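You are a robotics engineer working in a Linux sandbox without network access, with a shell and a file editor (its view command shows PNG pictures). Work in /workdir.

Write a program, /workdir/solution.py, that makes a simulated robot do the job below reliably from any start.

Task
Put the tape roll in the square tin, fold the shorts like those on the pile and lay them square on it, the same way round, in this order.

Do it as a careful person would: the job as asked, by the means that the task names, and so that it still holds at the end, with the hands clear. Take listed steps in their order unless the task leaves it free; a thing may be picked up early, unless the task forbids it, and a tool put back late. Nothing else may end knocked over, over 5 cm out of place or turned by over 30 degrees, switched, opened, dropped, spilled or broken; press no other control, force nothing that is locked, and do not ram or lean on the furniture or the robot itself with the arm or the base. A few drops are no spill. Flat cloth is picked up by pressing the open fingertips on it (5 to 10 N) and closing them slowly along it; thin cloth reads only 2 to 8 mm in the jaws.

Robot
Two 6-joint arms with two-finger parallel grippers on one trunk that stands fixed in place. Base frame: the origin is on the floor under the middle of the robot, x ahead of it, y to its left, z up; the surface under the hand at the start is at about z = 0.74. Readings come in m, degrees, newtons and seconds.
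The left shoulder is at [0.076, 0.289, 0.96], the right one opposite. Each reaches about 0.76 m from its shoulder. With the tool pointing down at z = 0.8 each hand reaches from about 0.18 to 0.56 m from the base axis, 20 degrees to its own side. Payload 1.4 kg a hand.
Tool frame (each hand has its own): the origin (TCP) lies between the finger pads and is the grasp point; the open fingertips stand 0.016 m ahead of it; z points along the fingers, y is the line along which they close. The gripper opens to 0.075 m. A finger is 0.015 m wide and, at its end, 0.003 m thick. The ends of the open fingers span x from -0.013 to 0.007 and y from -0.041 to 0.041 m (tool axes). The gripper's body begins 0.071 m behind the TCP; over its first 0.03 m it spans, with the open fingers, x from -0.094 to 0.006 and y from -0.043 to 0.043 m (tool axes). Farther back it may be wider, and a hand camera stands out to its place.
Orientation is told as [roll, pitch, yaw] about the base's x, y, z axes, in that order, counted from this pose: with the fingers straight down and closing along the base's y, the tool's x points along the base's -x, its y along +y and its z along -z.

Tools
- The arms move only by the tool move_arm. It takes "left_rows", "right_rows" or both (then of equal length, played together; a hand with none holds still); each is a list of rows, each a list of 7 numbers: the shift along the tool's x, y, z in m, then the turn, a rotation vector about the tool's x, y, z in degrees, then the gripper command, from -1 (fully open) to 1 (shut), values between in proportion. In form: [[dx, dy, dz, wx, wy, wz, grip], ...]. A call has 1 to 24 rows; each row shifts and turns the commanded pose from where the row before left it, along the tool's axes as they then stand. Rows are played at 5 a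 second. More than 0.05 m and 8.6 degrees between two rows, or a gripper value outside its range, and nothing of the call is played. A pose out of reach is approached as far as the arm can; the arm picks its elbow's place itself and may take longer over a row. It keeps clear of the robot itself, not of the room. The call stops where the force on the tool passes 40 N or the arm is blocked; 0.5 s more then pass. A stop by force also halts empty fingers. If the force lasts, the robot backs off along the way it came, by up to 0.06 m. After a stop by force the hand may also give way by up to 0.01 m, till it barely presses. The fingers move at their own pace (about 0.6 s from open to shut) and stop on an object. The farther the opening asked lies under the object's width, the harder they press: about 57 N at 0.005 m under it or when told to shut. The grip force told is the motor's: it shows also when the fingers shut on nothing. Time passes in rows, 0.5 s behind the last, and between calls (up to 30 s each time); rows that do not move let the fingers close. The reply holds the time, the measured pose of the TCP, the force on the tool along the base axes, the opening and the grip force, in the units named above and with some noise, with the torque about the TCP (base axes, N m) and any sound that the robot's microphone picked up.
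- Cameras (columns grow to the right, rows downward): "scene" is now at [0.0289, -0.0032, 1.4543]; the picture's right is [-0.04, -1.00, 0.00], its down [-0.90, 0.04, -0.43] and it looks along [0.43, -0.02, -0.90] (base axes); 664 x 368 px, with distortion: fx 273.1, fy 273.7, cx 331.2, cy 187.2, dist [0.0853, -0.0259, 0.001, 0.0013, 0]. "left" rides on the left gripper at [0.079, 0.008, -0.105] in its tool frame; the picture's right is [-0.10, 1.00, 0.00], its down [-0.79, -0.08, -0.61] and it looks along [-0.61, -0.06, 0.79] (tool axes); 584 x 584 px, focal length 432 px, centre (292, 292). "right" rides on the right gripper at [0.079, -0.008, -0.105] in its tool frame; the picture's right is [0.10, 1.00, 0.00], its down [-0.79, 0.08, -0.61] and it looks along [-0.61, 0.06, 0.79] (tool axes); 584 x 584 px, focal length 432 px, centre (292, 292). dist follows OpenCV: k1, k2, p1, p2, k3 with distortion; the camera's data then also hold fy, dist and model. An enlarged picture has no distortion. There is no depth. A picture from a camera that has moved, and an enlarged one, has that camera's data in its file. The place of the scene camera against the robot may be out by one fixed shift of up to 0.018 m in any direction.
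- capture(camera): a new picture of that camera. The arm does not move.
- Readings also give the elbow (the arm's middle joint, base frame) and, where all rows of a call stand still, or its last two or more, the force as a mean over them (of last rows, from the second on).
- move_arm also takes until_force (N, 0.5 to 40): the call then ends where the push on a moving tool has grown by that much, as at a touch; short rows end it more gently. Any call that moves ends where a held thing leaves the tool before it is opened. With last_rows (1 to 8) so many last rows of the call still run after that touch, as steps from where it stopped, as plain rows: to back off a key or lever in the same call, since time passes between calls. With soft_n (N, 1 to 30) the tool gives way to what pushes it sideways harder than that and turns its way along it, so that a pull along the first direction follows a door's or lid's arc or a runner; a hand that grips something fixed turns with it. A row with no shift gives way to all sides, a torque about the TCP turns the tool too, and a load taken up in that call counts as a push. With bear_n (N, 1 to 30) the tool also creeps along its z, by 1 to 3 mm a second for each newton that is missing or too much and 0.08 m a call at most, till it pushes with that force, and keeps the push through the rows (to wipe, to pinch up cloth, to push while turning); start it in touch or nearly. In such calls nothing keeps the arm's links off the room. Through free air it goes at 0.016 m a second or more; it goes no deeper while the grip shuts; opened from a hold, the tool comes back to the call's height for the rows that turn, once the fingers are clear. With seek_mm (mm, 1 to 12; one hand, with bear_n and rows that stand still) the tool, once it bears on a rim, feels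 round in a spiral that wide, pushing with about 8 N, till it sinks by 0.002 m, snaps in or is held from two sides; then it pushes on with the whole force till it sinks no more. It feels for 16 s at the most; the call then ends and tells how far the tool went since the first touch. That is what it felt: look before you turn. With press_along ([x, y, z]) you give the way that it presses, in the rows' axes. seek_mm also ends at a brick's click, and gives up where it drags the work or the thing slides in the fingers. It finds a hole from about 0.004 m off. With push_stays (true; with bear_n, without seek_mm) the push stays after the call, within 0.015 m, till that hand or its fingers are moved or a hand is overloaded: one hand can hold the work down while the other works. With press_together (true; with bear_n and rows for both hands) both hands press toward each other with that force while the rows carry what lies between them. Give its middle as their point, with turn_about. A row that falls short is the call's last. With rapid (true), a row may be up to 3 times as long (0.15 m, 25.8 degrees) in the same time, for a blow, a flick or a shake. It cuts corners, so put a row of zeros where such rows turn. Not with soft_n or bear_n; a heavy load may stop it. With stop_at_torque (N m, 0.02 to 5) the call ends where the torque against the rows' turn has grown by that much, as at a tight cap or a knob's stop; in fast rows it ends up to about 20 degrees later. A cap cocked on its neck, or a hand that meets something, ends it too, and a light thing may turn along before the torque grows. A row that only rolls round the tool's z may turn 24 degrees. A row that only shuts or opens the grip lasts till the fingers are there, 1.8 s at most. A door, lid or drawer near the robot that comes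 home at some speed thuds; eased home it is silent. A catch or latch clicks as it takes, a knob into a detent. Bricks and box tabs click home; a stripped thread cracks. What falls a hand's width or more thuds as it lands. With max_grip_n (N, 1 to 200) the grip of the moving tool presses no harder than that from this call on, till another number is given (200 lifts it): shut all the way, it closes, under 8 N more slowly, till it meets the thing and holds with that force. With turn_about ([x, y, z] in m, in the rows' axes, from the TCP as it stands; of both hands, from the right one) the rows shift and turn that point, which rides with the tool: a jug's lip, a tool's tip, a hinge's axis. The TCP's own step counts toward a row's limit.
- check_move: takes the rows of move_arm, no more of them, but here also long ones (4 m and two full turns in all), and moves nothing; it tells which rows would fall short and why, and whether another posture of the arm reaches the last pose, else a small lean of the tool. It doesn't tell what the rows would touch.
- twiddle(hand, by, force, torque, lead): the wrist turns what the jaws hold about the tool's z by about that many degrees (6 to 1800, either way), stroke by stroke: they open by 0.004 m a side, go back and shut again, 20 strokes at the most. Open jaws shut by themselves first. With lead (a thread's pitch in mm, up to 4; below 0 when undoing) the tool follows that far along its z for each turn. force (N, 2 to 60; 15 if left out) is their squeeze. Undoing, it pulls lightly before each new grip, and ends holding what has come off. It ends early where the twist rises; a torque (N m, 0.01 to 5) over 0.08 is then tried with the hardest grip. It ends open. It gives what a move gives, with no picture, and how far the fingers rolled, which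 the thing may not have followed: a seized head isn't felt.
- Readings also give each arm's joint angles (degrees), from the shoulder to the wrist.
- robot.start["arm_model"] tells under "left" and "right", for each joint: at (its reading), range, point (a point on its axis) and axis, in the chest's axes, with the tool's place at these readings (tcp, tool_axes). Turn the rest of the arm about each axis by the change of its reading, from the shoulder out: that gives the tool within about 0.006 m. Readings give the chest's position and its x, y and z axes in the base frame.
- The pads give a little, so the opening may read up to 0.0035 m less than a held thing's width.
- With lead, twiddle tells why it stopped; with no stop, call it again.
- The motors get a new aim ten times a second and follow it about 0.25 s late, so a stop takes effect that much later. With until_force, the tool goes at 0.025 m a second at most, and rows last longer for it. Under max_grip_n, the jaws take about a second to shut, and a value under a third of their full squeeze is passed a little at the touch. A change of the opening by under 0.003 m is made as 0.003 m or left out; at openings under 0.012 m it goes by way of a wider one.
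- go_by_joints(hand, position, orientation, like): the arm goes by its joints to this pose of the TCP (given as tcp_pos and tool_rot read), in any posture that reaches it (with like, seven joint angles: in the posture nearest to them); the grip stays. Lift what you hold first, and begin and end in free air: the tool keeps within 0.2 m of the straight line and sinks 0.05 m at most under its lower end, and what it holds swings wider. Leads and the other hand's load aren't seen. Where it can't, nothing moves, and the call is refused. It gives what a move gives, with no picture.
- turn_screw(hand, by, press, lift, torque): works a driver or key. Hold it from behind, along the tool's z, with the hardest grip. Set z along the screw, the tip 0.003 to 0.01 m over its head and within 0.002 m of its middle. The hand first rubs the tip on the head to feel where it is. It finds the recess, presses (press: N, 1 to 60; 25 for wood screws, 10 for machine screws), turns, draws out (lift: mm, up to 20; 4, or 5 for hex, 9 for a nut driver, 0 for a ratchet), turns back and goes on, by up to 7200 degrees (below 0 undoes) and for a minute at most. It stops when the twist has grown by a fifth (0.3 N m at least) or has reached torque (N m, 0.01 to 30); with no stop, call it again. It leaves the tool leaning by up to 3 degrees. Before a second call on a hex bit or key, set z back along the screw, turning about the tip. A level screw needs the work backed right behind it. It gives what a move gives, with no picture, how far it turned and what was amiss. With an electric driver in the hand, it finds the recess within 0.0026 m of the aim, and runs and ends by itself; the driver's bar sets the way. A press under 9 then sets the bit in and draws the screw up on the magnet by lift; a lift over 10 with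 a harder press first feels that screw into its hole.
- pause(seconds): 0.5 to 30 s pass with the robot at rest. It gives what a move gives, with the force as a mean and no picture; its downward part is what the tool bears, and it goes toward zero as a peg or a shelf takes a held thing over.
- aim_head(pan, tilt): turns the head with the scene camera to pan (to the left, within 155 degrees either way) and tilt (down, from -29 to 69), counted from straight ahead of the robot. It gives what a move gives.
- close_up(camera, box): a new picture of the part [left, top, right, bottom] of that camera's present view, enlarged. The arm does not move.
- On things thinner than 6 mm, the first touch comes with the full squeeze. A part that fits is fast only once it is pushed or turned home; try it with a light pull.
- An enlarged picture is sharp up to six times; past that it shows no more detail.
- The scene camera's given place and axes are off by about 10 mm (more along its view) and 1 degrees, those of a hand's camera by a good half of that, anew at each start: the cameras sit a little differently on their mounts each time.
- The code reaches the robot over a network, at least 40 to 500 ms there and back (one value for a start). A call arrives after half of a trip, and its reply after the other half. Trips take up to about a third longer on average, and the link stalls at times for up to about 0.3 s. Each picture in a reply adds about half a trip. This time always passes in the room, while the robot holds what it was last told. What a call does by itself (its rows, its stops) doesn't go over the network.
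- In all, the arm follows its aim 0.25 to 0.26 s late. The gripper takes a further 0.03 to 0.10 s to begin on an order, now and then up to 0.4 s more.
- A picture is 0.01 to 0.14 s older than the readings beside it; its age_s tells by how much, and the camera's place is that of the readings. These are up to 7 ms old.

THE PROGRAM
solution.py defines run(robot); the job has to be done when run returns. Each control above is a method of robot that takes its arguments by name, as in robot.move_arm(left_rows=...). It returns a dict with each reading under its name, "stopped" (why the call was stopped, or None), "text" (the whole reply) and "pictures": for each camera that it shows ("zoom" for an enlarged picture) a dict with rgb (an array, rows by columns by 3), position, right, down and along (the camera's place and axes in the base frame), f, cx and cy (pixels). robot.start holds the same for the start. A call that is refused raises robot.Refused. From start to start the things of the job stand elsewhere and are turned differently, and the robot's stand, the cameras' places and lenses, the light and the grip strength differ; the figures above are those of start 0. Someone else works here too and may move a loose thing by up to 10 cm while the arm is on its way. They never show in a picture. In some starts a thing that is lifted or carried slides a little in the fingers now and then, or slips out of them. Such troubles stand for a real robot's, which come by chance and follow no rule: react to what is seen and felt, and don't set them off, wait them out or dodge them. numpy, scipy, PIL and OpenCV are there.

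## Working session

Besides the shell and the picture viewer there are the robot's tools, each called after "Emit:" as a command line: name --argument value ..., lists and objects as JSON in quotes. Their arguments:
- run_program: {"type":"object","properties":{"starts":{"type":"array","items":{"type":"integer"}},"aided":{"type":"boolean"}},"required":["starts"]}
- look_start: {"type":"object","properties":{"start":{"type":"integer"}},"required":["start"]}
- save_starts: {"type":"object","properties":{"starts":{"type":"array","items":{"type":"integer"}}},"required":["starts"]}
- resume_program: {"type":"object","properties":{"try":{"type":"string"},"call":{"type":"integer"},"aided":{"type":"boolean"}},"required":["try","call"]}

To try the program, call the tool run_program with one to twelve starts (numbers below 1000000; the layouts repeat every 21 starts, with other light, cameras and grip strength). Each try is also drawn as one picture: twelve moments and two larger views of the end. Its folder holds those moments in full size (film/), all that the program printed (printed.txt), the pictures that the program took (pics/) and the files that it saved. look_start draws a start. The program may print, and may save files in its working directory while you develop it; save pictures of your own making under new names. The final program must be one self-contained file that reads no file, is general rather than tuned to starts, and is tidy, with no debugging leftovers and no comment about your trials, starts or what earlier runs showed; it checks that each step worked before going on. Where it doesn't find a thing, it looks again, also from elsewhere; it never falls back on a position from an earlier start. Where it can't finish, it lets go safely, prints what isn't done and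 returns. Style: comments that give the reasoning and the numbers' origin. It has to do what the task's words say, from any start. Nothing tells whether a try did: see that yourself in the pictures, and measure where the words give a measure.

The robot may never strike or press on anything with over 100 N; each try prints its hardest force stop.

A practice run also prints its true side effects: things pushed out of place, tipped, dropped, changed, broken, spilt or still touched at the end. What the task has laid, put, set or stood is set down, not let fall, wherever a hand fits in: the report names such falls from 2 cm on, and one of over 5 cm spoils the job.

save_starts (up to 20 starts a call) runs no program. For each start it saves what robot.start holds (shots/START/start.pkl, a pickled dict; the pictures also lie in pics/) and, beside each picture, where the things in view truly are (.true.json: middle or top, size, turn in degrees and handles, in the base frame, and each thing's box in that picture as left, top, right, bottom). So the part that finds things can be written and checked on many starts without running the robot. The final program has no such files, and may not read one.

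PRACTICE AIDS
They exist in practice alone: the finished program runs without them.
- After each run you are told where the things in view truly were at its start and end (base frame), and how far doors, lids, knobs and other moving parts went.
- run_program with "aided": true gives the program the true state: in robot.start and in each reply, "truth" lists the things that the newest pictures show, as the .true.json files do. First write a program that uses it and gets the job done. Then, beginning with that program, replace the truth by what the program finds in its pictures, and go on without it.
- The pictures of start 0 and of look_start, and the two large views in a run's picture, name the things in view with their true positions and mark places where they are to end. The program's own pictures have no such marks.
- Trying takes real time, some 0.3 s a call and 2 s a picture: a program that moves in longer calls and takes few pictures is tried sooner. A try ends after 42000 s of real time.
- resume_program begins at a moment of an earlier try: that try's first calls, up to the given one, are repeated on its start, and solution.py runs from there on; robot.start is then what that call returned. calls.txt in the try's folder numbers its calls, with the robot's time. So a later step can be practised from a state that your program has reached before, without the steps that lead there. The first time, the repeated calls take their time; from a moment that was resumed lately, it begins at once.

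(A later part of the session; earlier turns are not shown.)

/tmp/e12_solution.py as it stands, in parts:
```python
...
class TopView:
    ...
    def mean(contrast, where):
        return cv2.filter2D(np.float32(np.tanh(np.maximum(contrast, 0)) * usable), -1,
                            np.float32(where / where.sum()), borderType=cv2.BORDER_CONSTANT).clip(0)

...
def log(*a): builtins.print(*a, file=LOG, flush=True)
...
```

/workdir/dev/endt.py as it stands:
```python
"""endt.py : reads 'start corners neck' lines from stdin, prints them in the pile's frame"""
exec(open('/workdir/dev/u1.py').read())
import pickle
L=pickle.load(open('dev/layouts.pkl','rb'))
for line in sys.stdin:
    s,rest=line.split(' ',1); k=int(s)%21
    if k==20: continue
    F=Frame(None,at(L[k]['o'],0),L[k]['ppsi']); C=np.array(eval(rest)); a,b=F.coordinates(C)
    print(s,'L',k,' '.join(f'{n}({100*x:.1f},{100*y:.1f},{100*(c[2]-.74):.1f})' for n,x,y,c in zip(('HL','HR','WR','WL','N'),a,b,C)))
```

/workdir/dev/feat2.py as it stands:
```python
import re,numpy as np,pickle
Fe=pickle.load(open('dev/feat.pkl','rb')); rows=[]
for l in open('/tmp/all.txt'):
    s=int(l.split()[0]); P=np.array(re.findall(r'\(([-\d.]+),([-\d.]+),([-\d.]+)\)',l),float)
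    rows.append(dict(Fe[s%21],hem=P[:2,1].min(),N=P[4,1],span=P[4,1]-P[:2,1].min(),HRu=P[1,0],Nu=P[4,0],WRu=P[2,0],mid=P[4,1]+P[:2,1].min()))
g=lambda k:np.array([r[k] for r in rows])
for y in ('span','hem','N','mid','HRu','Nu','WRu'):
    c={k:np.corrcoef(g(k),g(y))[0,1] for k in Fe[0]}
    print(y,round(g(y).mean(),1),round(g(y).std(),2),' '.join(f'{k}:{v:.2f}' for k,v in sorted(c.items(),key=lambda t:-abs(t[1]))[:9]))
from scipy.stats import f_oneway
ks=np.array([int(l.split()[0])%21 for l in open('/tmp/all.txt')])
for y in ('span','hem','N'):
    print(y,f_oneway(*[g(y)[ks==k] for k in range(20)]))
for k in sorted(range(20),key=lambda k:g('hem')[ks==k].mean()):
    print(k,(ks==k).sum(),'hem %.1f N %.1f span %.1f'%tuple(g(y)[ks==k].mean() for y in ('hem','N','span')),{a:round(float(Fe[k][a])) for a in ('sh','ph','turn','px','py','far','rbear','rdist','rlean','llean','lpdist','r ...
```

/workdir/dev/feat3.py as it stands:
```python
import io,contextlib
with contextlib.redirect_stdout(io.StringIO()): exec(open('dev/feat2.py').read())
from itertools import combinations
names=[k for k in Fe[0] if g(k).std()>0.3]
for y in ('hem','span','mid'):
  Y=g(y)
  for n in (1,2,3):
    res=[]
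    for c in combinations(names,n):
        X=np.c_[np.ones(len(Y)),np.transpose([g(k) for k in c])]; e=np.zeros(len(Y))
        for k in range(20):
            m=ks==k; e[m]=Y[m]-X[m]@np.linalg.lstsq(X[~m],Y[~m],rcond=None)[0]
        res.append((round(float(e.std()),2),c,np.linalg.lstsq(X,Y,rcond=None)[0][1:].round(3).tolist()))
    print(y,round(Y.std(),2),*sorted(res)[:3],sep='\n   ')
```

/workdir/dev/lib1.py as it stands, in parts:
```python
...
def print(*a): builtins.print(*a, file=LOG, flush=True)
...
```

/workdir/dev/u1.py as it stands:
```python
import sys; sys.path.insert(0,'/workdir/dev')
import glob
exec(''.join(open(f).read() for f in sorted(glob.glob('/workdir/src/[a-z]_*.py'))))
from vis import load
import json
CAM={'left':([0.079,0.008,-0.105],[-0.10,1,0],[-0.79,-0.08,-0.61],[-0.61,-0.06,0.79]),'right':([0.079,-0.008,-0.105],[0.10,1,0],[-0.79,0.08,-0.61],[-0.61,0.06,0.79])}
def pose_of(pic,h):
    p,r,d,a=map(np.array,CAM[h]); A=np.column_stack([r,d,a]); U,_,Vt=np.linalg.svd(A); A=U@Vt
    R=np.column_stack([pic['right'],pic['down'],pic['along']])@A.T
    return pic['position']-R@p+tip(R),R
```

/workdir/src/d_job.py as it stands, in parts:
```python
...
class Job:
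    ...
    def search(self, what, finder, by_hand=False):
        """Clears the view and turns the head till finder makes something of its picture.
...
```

View /workdir/m0.png

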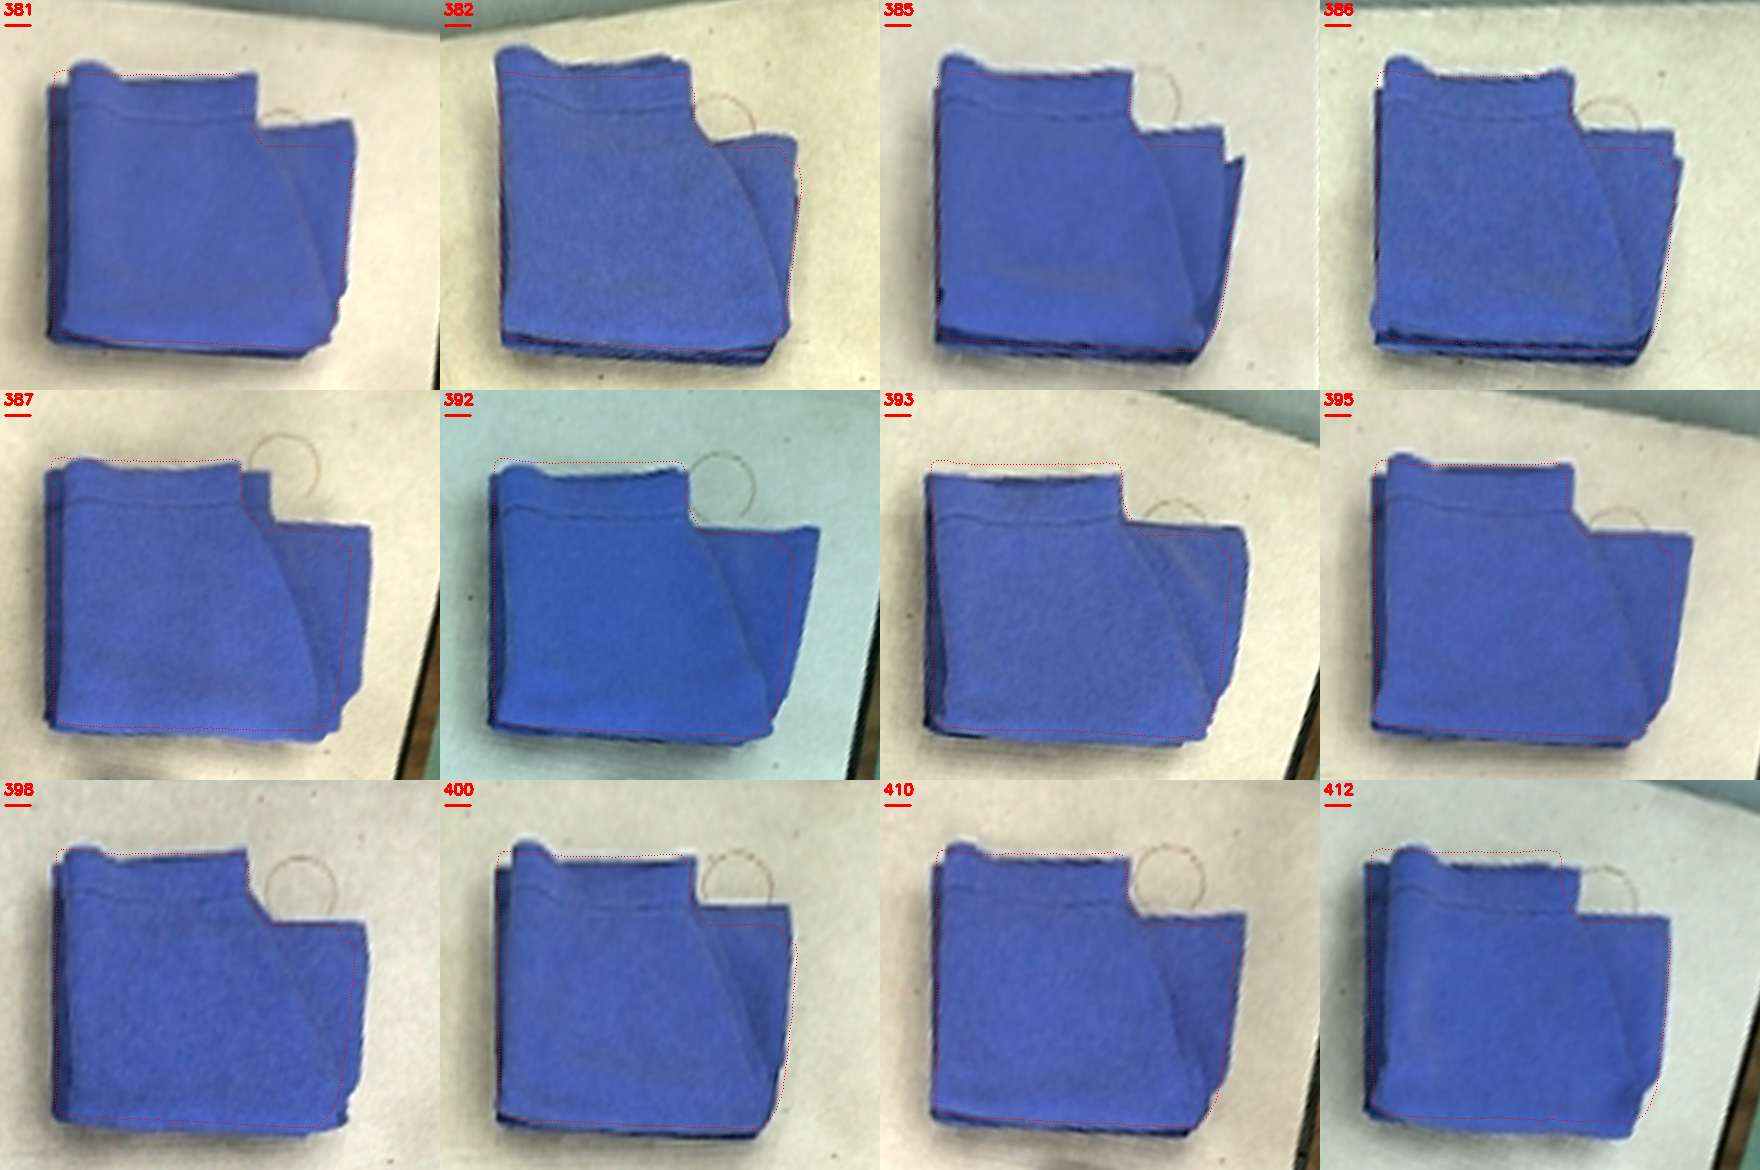

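```bash
cd /workdir && cat dev/end_093.txt dev/end_094.txt >> dev/ends.txt; python dev/endt.py < dev/ends.txt > /tmp/all.txt; python dev/feat2.py | cut -c1-200 | sed "s/'//g"; python dev/feat3.py | head -32; python dev/final.py 093,094 379 389 381 400 412 382 >/dev/null
```

```text
span 30.1 1.87 ry:-0.22 rstretch:-0.21 rq4:-0.21 lq5:-0.21 rdist:-0.20 llean:0.20 py:-0.19 ly:-0.19 llandyaw:-0.18
hem -30.5 1.17 rq4:0.33 rstretch:0.33 rpdist:0.33 rx:0.32 rdist:0.32 px:0.31 lq5:0.27 lx:0.26 far:-0.26
N -0.4 1.12 llandtw:-0.35 lpdist:0.34 llandyaw:-0.24 ldist:0.22 far:-0.19 ryaw:-0.18 rpdist:0.16 lstretch:0.16 rbear:-0.16
mid -30.9 1.33 llandtw:-0.46 lpdist:0.46 rpdist:0.43 far:-0.39 px:0.39 ldist:0.37 rx:0.37 lx:0.35 lstretch:0.31
HRu 19.9 1.07 sh:0.16 llandyaw:0.16 lbear:-0.14 rlandyaw:-0.14 lq4:-0.14 rlandtw:0.14 llandtw:0.13 ryaw:0.13 lstretch:-0.12
Nu 25.7 0.94 rlean:0.24 lq5:0.23 sh:0.22 llean:-0.21 rq5:0.21 ry:0.21 rdist:0.19 ly:0.19 py:0.18
WRu 26.7 0.83 llandyaw:-0.33 rlean:-0.28 rq5:-0.28 py:-0.27 ry:-0.26 ly:-0.24 sh:-0.23 rq4:-0.23 rdist:-0.22
span F_onewayResult(statistic=np.float64(3.533354761843156), pvalue=np.float64(3.5678911944830855e-05))
hem F_onewayResult(statistic=np.float64(4.150385906366457), pvalue=np.float64(3.168944153349534e-06))
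N F_onewayResult(statistic=np.float64(3.270261682112416), pvalue=np.float64(0.00010235297827128474))
16 5 hem -31.9 N -0.2 span 31.7 {sh: -4, ph: -2, turn: 1, px: 42, py: -15, far: 15, rbear: 35, rdist: 39, rlean: 26, llean: 36, lpdist: 61, rpdist: 37, rlandyaw: 28, llandya
2 4 hem -31.6 N -0.5 span 31.1 {sh: -12, ph: 0, turn: 12, px: 42, py: -12, far: 15, rbear: 51, rdist: 45, rlean: 26, llean: 36, lpdist: 59, rpdist: 37, rlandyaw: 28, llandya
18 5 hem -31.6 N 0.7 span 32.3 {sh: -2, ph: 7, turn: 9, px: 48, py: -16, far: 14, rbear: 35, rdist: 43, rlean: 26, llean: 38, lpdist: 65, rpdist: 46, rlandyaw: 26, llandyaw
14 6 hem -31.6 N -0.6 span 31.0 {sh: 1, ph: 11, turn: 11, px: 47, py: -13, far: 14, rbear: 34, rdist: 50, rlean: 26, llean: 38, lpdist: 63, rpdist: 47, rlandyaw: 26, llandya
9 5 hem -31.5 N -0.8 span 30.7 {sh: -2, ph: 12, turn: 13, px: 35, py: -22, far: 17, rbear: 35, rdist: 38, rlean: 26, llean: 38, lpdist: 63, rpdist: 38, rlandyaw: 13, llandya
0 5 hem -31.4 N 1.5 span 32.9 {sh: -3, ph: 2, turn: 5, px: 54, py: -19, far: 9, rbear: 31, rdist: 48, rlean: 26, llean: 34, lpdist: 72, rpdist: 51, rlandyaw: 28, llandyaw: 
8 5 hem -31.1 N -0.6 span 30.5 {sh: 14, ph: 13, turn: -1, px: 58, py: 3, far: 14, rbear: 26, rdist: 57, rlean: 36, llean: 27, lpdist: 62, rpdist: 59, rlandyaw: 34, llandyaw
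17 5 hem -31.1 N -0.8 span 30.3 {sh: -9, ph: 1, turn: 10, px: 44, py: -14, far: 13, rbear: 47, rdist: 43, rlean: 26, llean: 37, lpdist: 61, rpdist: 40, rlandyaw: 26, llandya
3 5 hem -30.7 N -0.5 span 30.3 {sh: -4, ph: 3, turn: 6, px: 44, py: -18, far: 13, rbear: 38, rdist: 38, rlean: 26, llean: 38, lpdist: 64, rpdist: 41, rlandyaw: 26, llandyaw
10 4 hem -30.6 N -1.2 span 29.4 {sh: -3, ph: 6, turn: 9, px: 45, py: -11, far: 14, rbear: 41, rdist: 50, rlean: 26, llean: 38, lpdist: 60, rpdist: 42, rlandyaw: 28, llandyaw
5 4 hem -30.2 N -0.2 span 30.0 {sh: -2, ph: -14, turn: -12, px: 50, py: -5, far: 13, rbear: 44, rdist: 47, rlean: 26, llean: 26, lpdist: 59, rpdist: 39, rlandyaw: 28, llandy
4 4 hem -30.2 N -0.3 span 29.9 {sh: -3, ph: -11, turn: -8, px: 56, py: -5, far: 14, rbear: 40, rdist: 51, rlean: 26, llean: 26, lpdist: 63, rpdist: 46, rlandyaw: 28, llandya
15 5 hem -30.2 N 0.1 span 30.4 {sh: -13, ph: 4, turn: 18, px: 42, py: -25, far: 15, rbear: 39, rdist: 41, rlean: 26, llean: 38, lpdist: 69, rpdist: 43, rlandyaw: 16, llandya
7 5 hem -30.0 N 0.5 span 30.4 {sh: 10, ph: 11, turn: 1, px: 59, py: -2, far: 13, rbear: 28, rdist: 60, rlean: 38, llean: 28, lpdist: 65, rpdist: 58, rlandyaw: 34, llandyaw:
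11 6 hem -29.9 N -0.8 span 29.1 {sh: 1, ph: 12, turn: 11, px: 47, py: -6, far: 13, rbear: 40, rdist: 54, rlean: 26, llean: 38, lpdist: 58, rpdist: 46, rlandyaw: 28, llandyaw
1 6 hem -29.8 N -2.0 span 27.8 {sh: -2, ph: 0, turn: 2, px: 51, py: -7, far: 14, rbear: 37, rdist: 51, rlean: 26, llean: 26, lpdist: 62, rpdist: 46, rlandyaw: 28, llandyaw:
6 5 hem -29.6 N 0.0 span 29.6 {sh: 2, ph: 15, turn: 13, px: 52, py: -22, far: 11, rbear: 23, rdist: 50, rlean: 26, llean: 38, lpdist: 73, rpdist: 55, rlandyaw: 18, llandyaw
12 6 hem -29.6 N -0.5 span 29.1 {sh: 5, ph: -15, turn: -20, px: 65, py: -5, far: 6, rbear: 27, rdist: 55, rlean: 28, llean: 26, lpdist: 71, rpdist: 54, rlandyaw: 31, llandya
19 5 hem -29.6 N -0.2 span 29.4 {sh: 5, ph: 3, turn: -1, px: 64, py: 3, far: 11, rbear: 33, rdist: 58, rlean: 35, llean: 26, lpdist: 67, rpdist: 61, rlandyaw: 38, llandyaw:
13 7 hem -29.4 N -1.0 span 28.4 {sh: 4, ph: 20, turn: 16, px: 43, py: -18, far: 14, rbear: 31, rdist: 43, rlean: 26, llean: 38, lpdist: 64, rpdist: 47, rlandyaw: 15, llandya
hem
   1.17
   (1.16, ('px',), [0.046])
   (1.16, ('rpdist',), [0.054])
   (1.16, ('rstretch',), [0.062])
hem
   1.17
   (1.12, ('px', 'rlandyaw'), [0.092, -0.082])
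   (1.14, ('rdist', 'rlandyaw'), [0.109, -0.08])
   (1.14, ('rq5', 'rpdist'), [-0.123, 0.118])
hem
   1.17
   (1.09, ('lpdist', 'px', 'rlandyaw'), [-0.111, 0.157, -0.151])
   (1.09, ('ry', 'px', 'rlandyaw'), [0.077, 0.083, -0.126])
   (1.1, ('rpdist', 'rpbear', 'rlandyaw'), [0.076, 0.042, -0.118])
span
   1.87
   (1.9, ('rq4',), [-0.032])
   (1.9, ('rstretch',), [-0.064])
   (1.9, ('ry',), [-0.071])
span
   1.87
   (1.78, ('py', 'rlandyaw'), [-0.197, 0.227])
   (1.83, ('ry', 'rlandyaw'), [-0.18, 0.136])
   (1.87, ('rdist', 'rlandyaw'), [-0.126, 0.106])
span
   1.87
   (1.73, ('rpbear', 'ph', 'rlandyaw'), [-0.153, -0.139, 0.22])
   (1.76, ('lpdist', 'px', 'rlandyaw'), [0.292, -0.239, 0.256])
   (1.78, ('py', 'far', 'rlandyaw'), [-0.205, 0.123, 0.25])
mid
   1.33
```

View /workdir/m1.png

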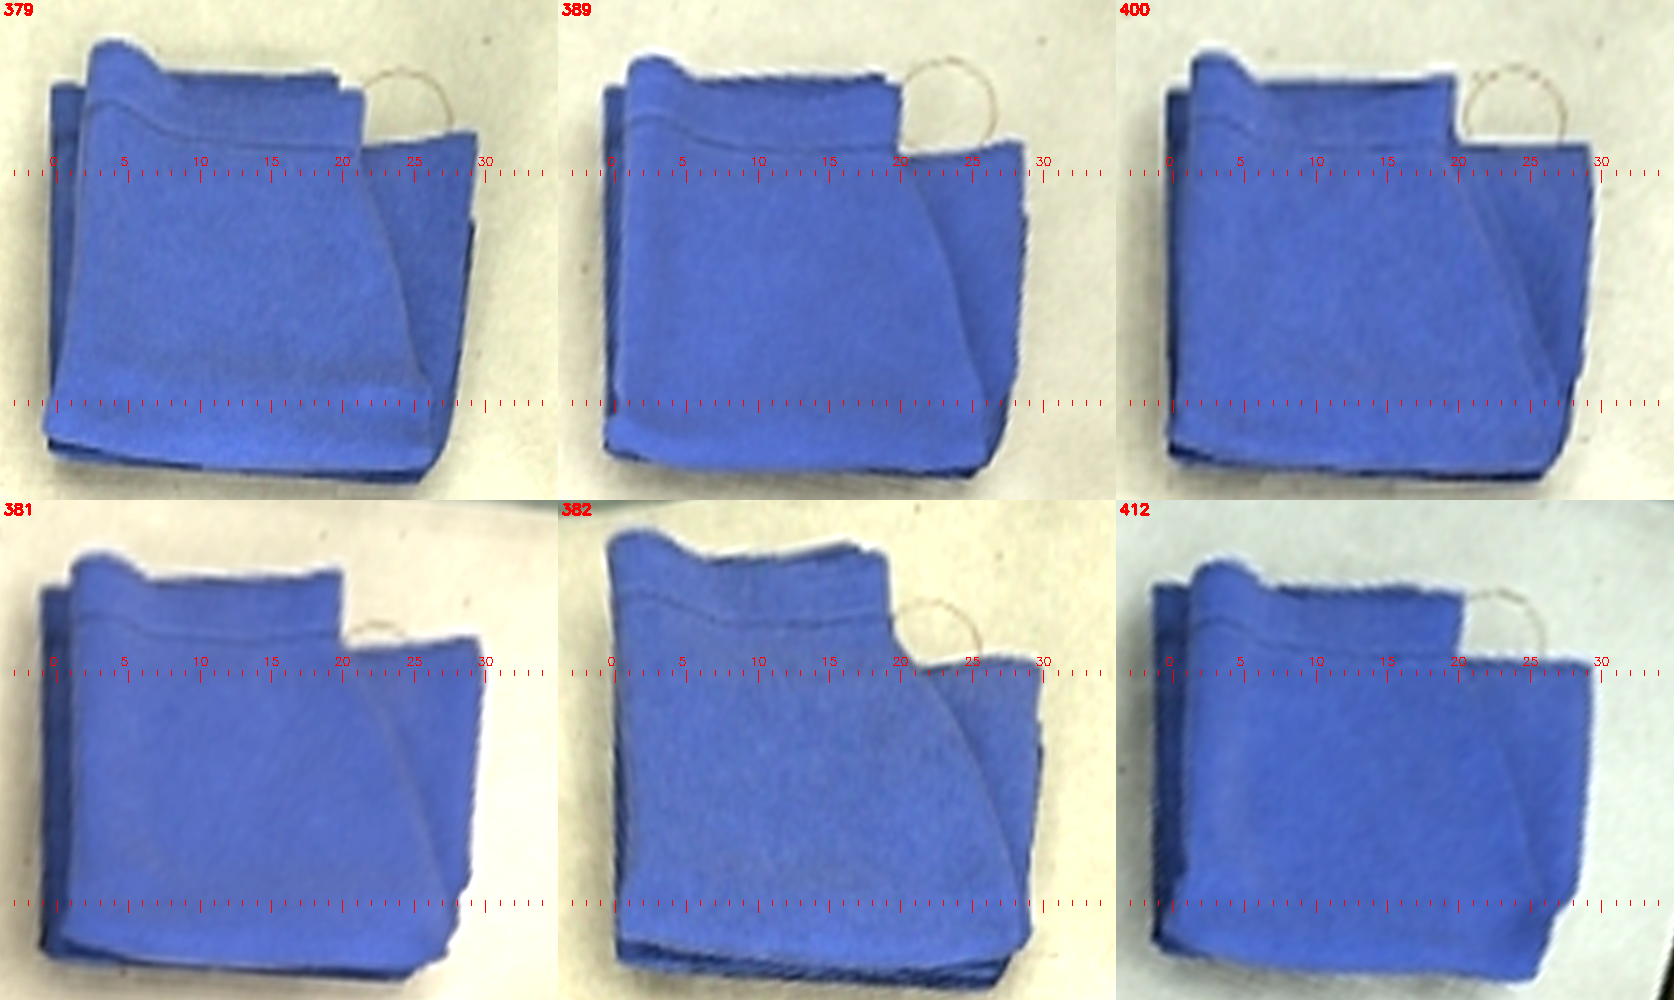

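```bash
cd /workdir && python - <<'E'
import re,numpy as np,glob,collections
D=collections.defaultdict(list)
for l in open('/tmp/all.txt'):
    s=int(l.split()[0]); P=np.array(re.findall(r'\(([-\d.]+),([-\d.]+),([-\d.]+)\)',l),float)
    D[s%21].append((P[3,1]-P[2,1],P[0,1]-P[1,1],P[0,0]-P[1,0],P[4,2],P[2,0]-P[3,0]))
Fo=collections.defaultdict(list)
for f in glob.glob('runs/0[3-9]*_start*/log.txt'):
    if int(f[5:8])<34: continue
    m=re.search(r'start(\d+)',f); k=int(m.group(1))%21
    for l in open(f):
        if l.strip().startswith('folded'):
            P=np.array(re.findall(r'\(([-\d.]+),([-\d.]+),([-\d.]+)\)',l),float)
            if len(P)>=5 and P[0,1]<-25: Fo[k].append((P[0,0]-P[1,0],P[0,1]-P[1,1],P[3,1]-P[2,1],P[4,2]))
for k in range(20):
    a=np.array(D[k]); b=np.array(Fo[k]).reshape(-1,4)
    print(k,'end WL-WR',a[:,0].round(1).tolist(),'HL-HR v %.1f u %.1f Nz %.1f'%tuple(a[:,1:4].mean(0)),'| folded n',len(b),'dHu,dHv,dWv,Nz',b.mean(0).round(1))
A=np.vstack([np.array(v) for v in D.values()]); print(A.mean(0).round(2),A.std(0).round(2))
B=np.vstack([np.array(v).reshape(-1,4) for v in Fo.values()]); print(len(B),B.mean(0).round(2),B.std(0).round(2))
print(np.linalg.lstsq(np.c_[np.ones(len(B)),B[:,[0,1,3]]],B[:,2],rcond=None)[0].round(2))
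E
```

```text
0 end WL-WR [0.9, 0.6, -0.9, 0.9, -1.1] HL-HR v 1.6 u -3.2 Nz 4.9 | folded n 3 dHu,dHv,dWv,Nz [ 1.3 -0.3  2.3  1.7]
1 end WL-WR [-0.7, -0.2, -2.1, -0.5, -1.3, 1.2] HL-HR v 0.6 u -2.2 Nz 5.5 | folded n 2 dHu,dHv,dWv,Nz [-0.4  0.2  0.4  2.4]
2 end WL-WR [-1.1, 1.6, 1.3, -0.3] HL-HR v 1.5 u -1.5 Nz 4.8 | folded n 1 dHu,dHv,dWv,Nz [0.1 2.2 1.1 1.5]
3 end WL-WR [0.3, 0.8, -0.2, 0.7, 0.3] HL-HR v 0.3 u -1.9 Nz 5.0 | folded n 2 dHu,dHv,dWv,Nz [0.4 0.4 3.6 2.2]
4 end WL-WR [0.2, -2.3, 1.7, -1.6] HL-HR v 0.9 u -1.7 Nz 5.3 | folded n 1 dHu,dHv,dWv,Nz [0.8 0.4 2.2 1.4]
5 end WL-WR [0.0, -0.5, 1.0, -0.7] HL-HR v 0.2 u -2.1 Nz 5.2 | folded n 3 dHu,dHv,dWv,Nz [0.2 1.1 1.5 2.1]
6 end WL-WR [0.0, -1.1, -1.4, -0.7, 0.1] HL-HR v 0.8 u -3.1 Nz 5.4 | folded n 6 dHu,dHv,dWv,Nz [1.2 0.5 2.6 1.2]
7 end WL-WR [-0.7, 1.0, 0.7, 0.9, -0.1] HL-HR v -0.6 u -2.5 Nz 4.9 | folded n 10 dHu,dHv,dWv,Nz [-0.   1.3  1.3  1.5]
8 end WL-WR [-0.6, 0.7, 1.3, 3.3, 1.5] HL-HR v -0.2 u -2.4 Nz 4.6 | folded n 10 dHu,dHv,dWv,Nz [0.5 1.3 1.9 1.3]
9 end WL-WR [3.0, 1.4, 2.6, 4.1, 4.0] HL-HR v 0.2 u -3.5 Nz 3.8 | folded n 2 dHu,dHv,dWv,Nz [1.6 0.4 3.  0.6]
10 end WL-WR [-0.3, 0.3, 0.0, -1.0] HL-HR v -0.5 u -2.3 Nz 5.5 | folded n 2 dHu,dHv,dWv,Nz [0.6 0.9 2.  1.3]
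11 end WL-WR [-0.3, 0.5, -0.8, 1.2, -0.3, 1.0] HL-HR v -0.0 u -2.1 Nz 5.3 | folded n 2 dHu,dHv,dWv,Nz [-0.4  1.2  1.   1.8]
12 end WL-WR [1.0, 1.0, -1.3, -0.8, -0.2, 0.1] HL-HR v 0.9 u -2.7 Nz 4.9 | folded n 6 dHu,dHv,dWv,Nz [ 0.9 -0.1  2.   1.5]
13 end WL-WR [-1.0, -1.1, -2.8, -1.4, -0.1, -0.6, 0.1] HL-HR v 0.6 u -3.2 Nz 5.5 | folded n 3 dHu,dHv,dWv,Nz [-0.4 -0.2  0.2  2.1]
14 end WL-WR [-2.4, 1.6, 1.8, 0.7, -0.4, -0.1] HL-HR v 1.6 u -2.7 Nz 5.1 | folded n 2 dHu,dHv,dWv,Nz [ 0.4 -0.3  0.9  1.8]
15 end WL-WR [0.8, 0.4, 0.6, 0.3, 1.1] HL-HR v 0.9 u -2.0 Nz 5.0 | folded n 3 dHu,dHv,dWv,Nz [ 1.  -0.4  1.8  1.7]
16 end WL-WR [-2.9, -0.2, -2.5, -1.0, 0.0] HL-HR v -0.0 u -3.2 Nz 5.6 | folded n 3 dHu,dHv,dWv,Nz [ 1.1 -0.1  2.4  1.7]
17 end WL-WR [-0.5, -0.8, -0.4, 0.2, 0.5] HL-HR v 0.1 u -1.5 Nz 5.4 | folded n 3 dHu,dHv,dWv,Nz [0.7 0.4 1.7 1.7]
18 end WL-WR [-2.8, 0.2, -0.7, -1.9, 0.8] HL-HR v -0.0 u -2.2 Nz 5.5 | folded n 1 dHu,dHv,dWv,Nz [-0.3 -1.4  1.9  3.8]
19 end WL-WR [-1.4, 1.7, 1.5, 1.4, 0.6] HL-HR v -1.2 u -3.5 Nz 4.7 | folded n 9 dHu,dHv,dWv,Nz [0.1 1.2 1.3 1.6]
[ 0.07  0.4  -2.51  5.11  2.17] [1.33 1.59 1.16 0.57 0.69]
76 [0.48 0.66 1.73 1.59] [0.68 1.05 0.95 0.6 ]
[0.17 1.29 0.37 0.44]
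```

```bash
cd /workdir; diff solution.py old/solution_093.py && echo same; wc -l solution.py src/*; grep -n "def " src/d_job.py
```

```text
same
  1188 solution.py
   183 src/a_geometry.py
   117 src/b_arms.py
   351 src/c_vision.py
   537 src/d_job.py
  2376 total
26:def overhang(point, R):
31:def clearance(point, tin):
38:    def __init__(self, robot):
47:    def retried(self, step, times=3):
57:    def withdraw(self):
73:    def scene_picture(self):
78:    def search(self, what, finder, by_hand=False):
99:    def garments(self, levels):
101:        def finder(pic):
109:    def hand_picture(self, hand):
115:    def approach(self, goals, way):
122:    def sight(self, poses, offsets, way, garments, opening=OPEN):
145:    def resight(self, hand, pile):
153:    def check_cameras(self):
171:    def stow_tape(self):
173:        def finder(pic):
188:    def centre_over(self, finder, within):
202:    def lower_to(self, z):
207:    def holds_tape(self):
211:    def pick_tape(self, tape, tin, garments):
217:        def room(R):
234:    def place_tape(self, tin):
236:        def tin_middle(pic, **region):
259:    def hover(self, poses, way, opening):
262:    def pinch(self, poses, opening, forces, slide=0.0):
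284:    def unpinch(self, points, opening):
294:    def fold_in_half(self):
338:    def fold_line(self, halved, pile):
363:    def take_up(self):
386:    def pinch_both_legs(self, holds):
412:    def lay_on_pile(self):
418:        def poses(ahead, height, leftward=0.0):
424:        def swing(far):
468:    def swing_down(self, swing):
493:    def side_offset(self, pile):
498:        def cloth_across(u, right):
514:    def check_stack(self, pile):
524:def run(robot):
```

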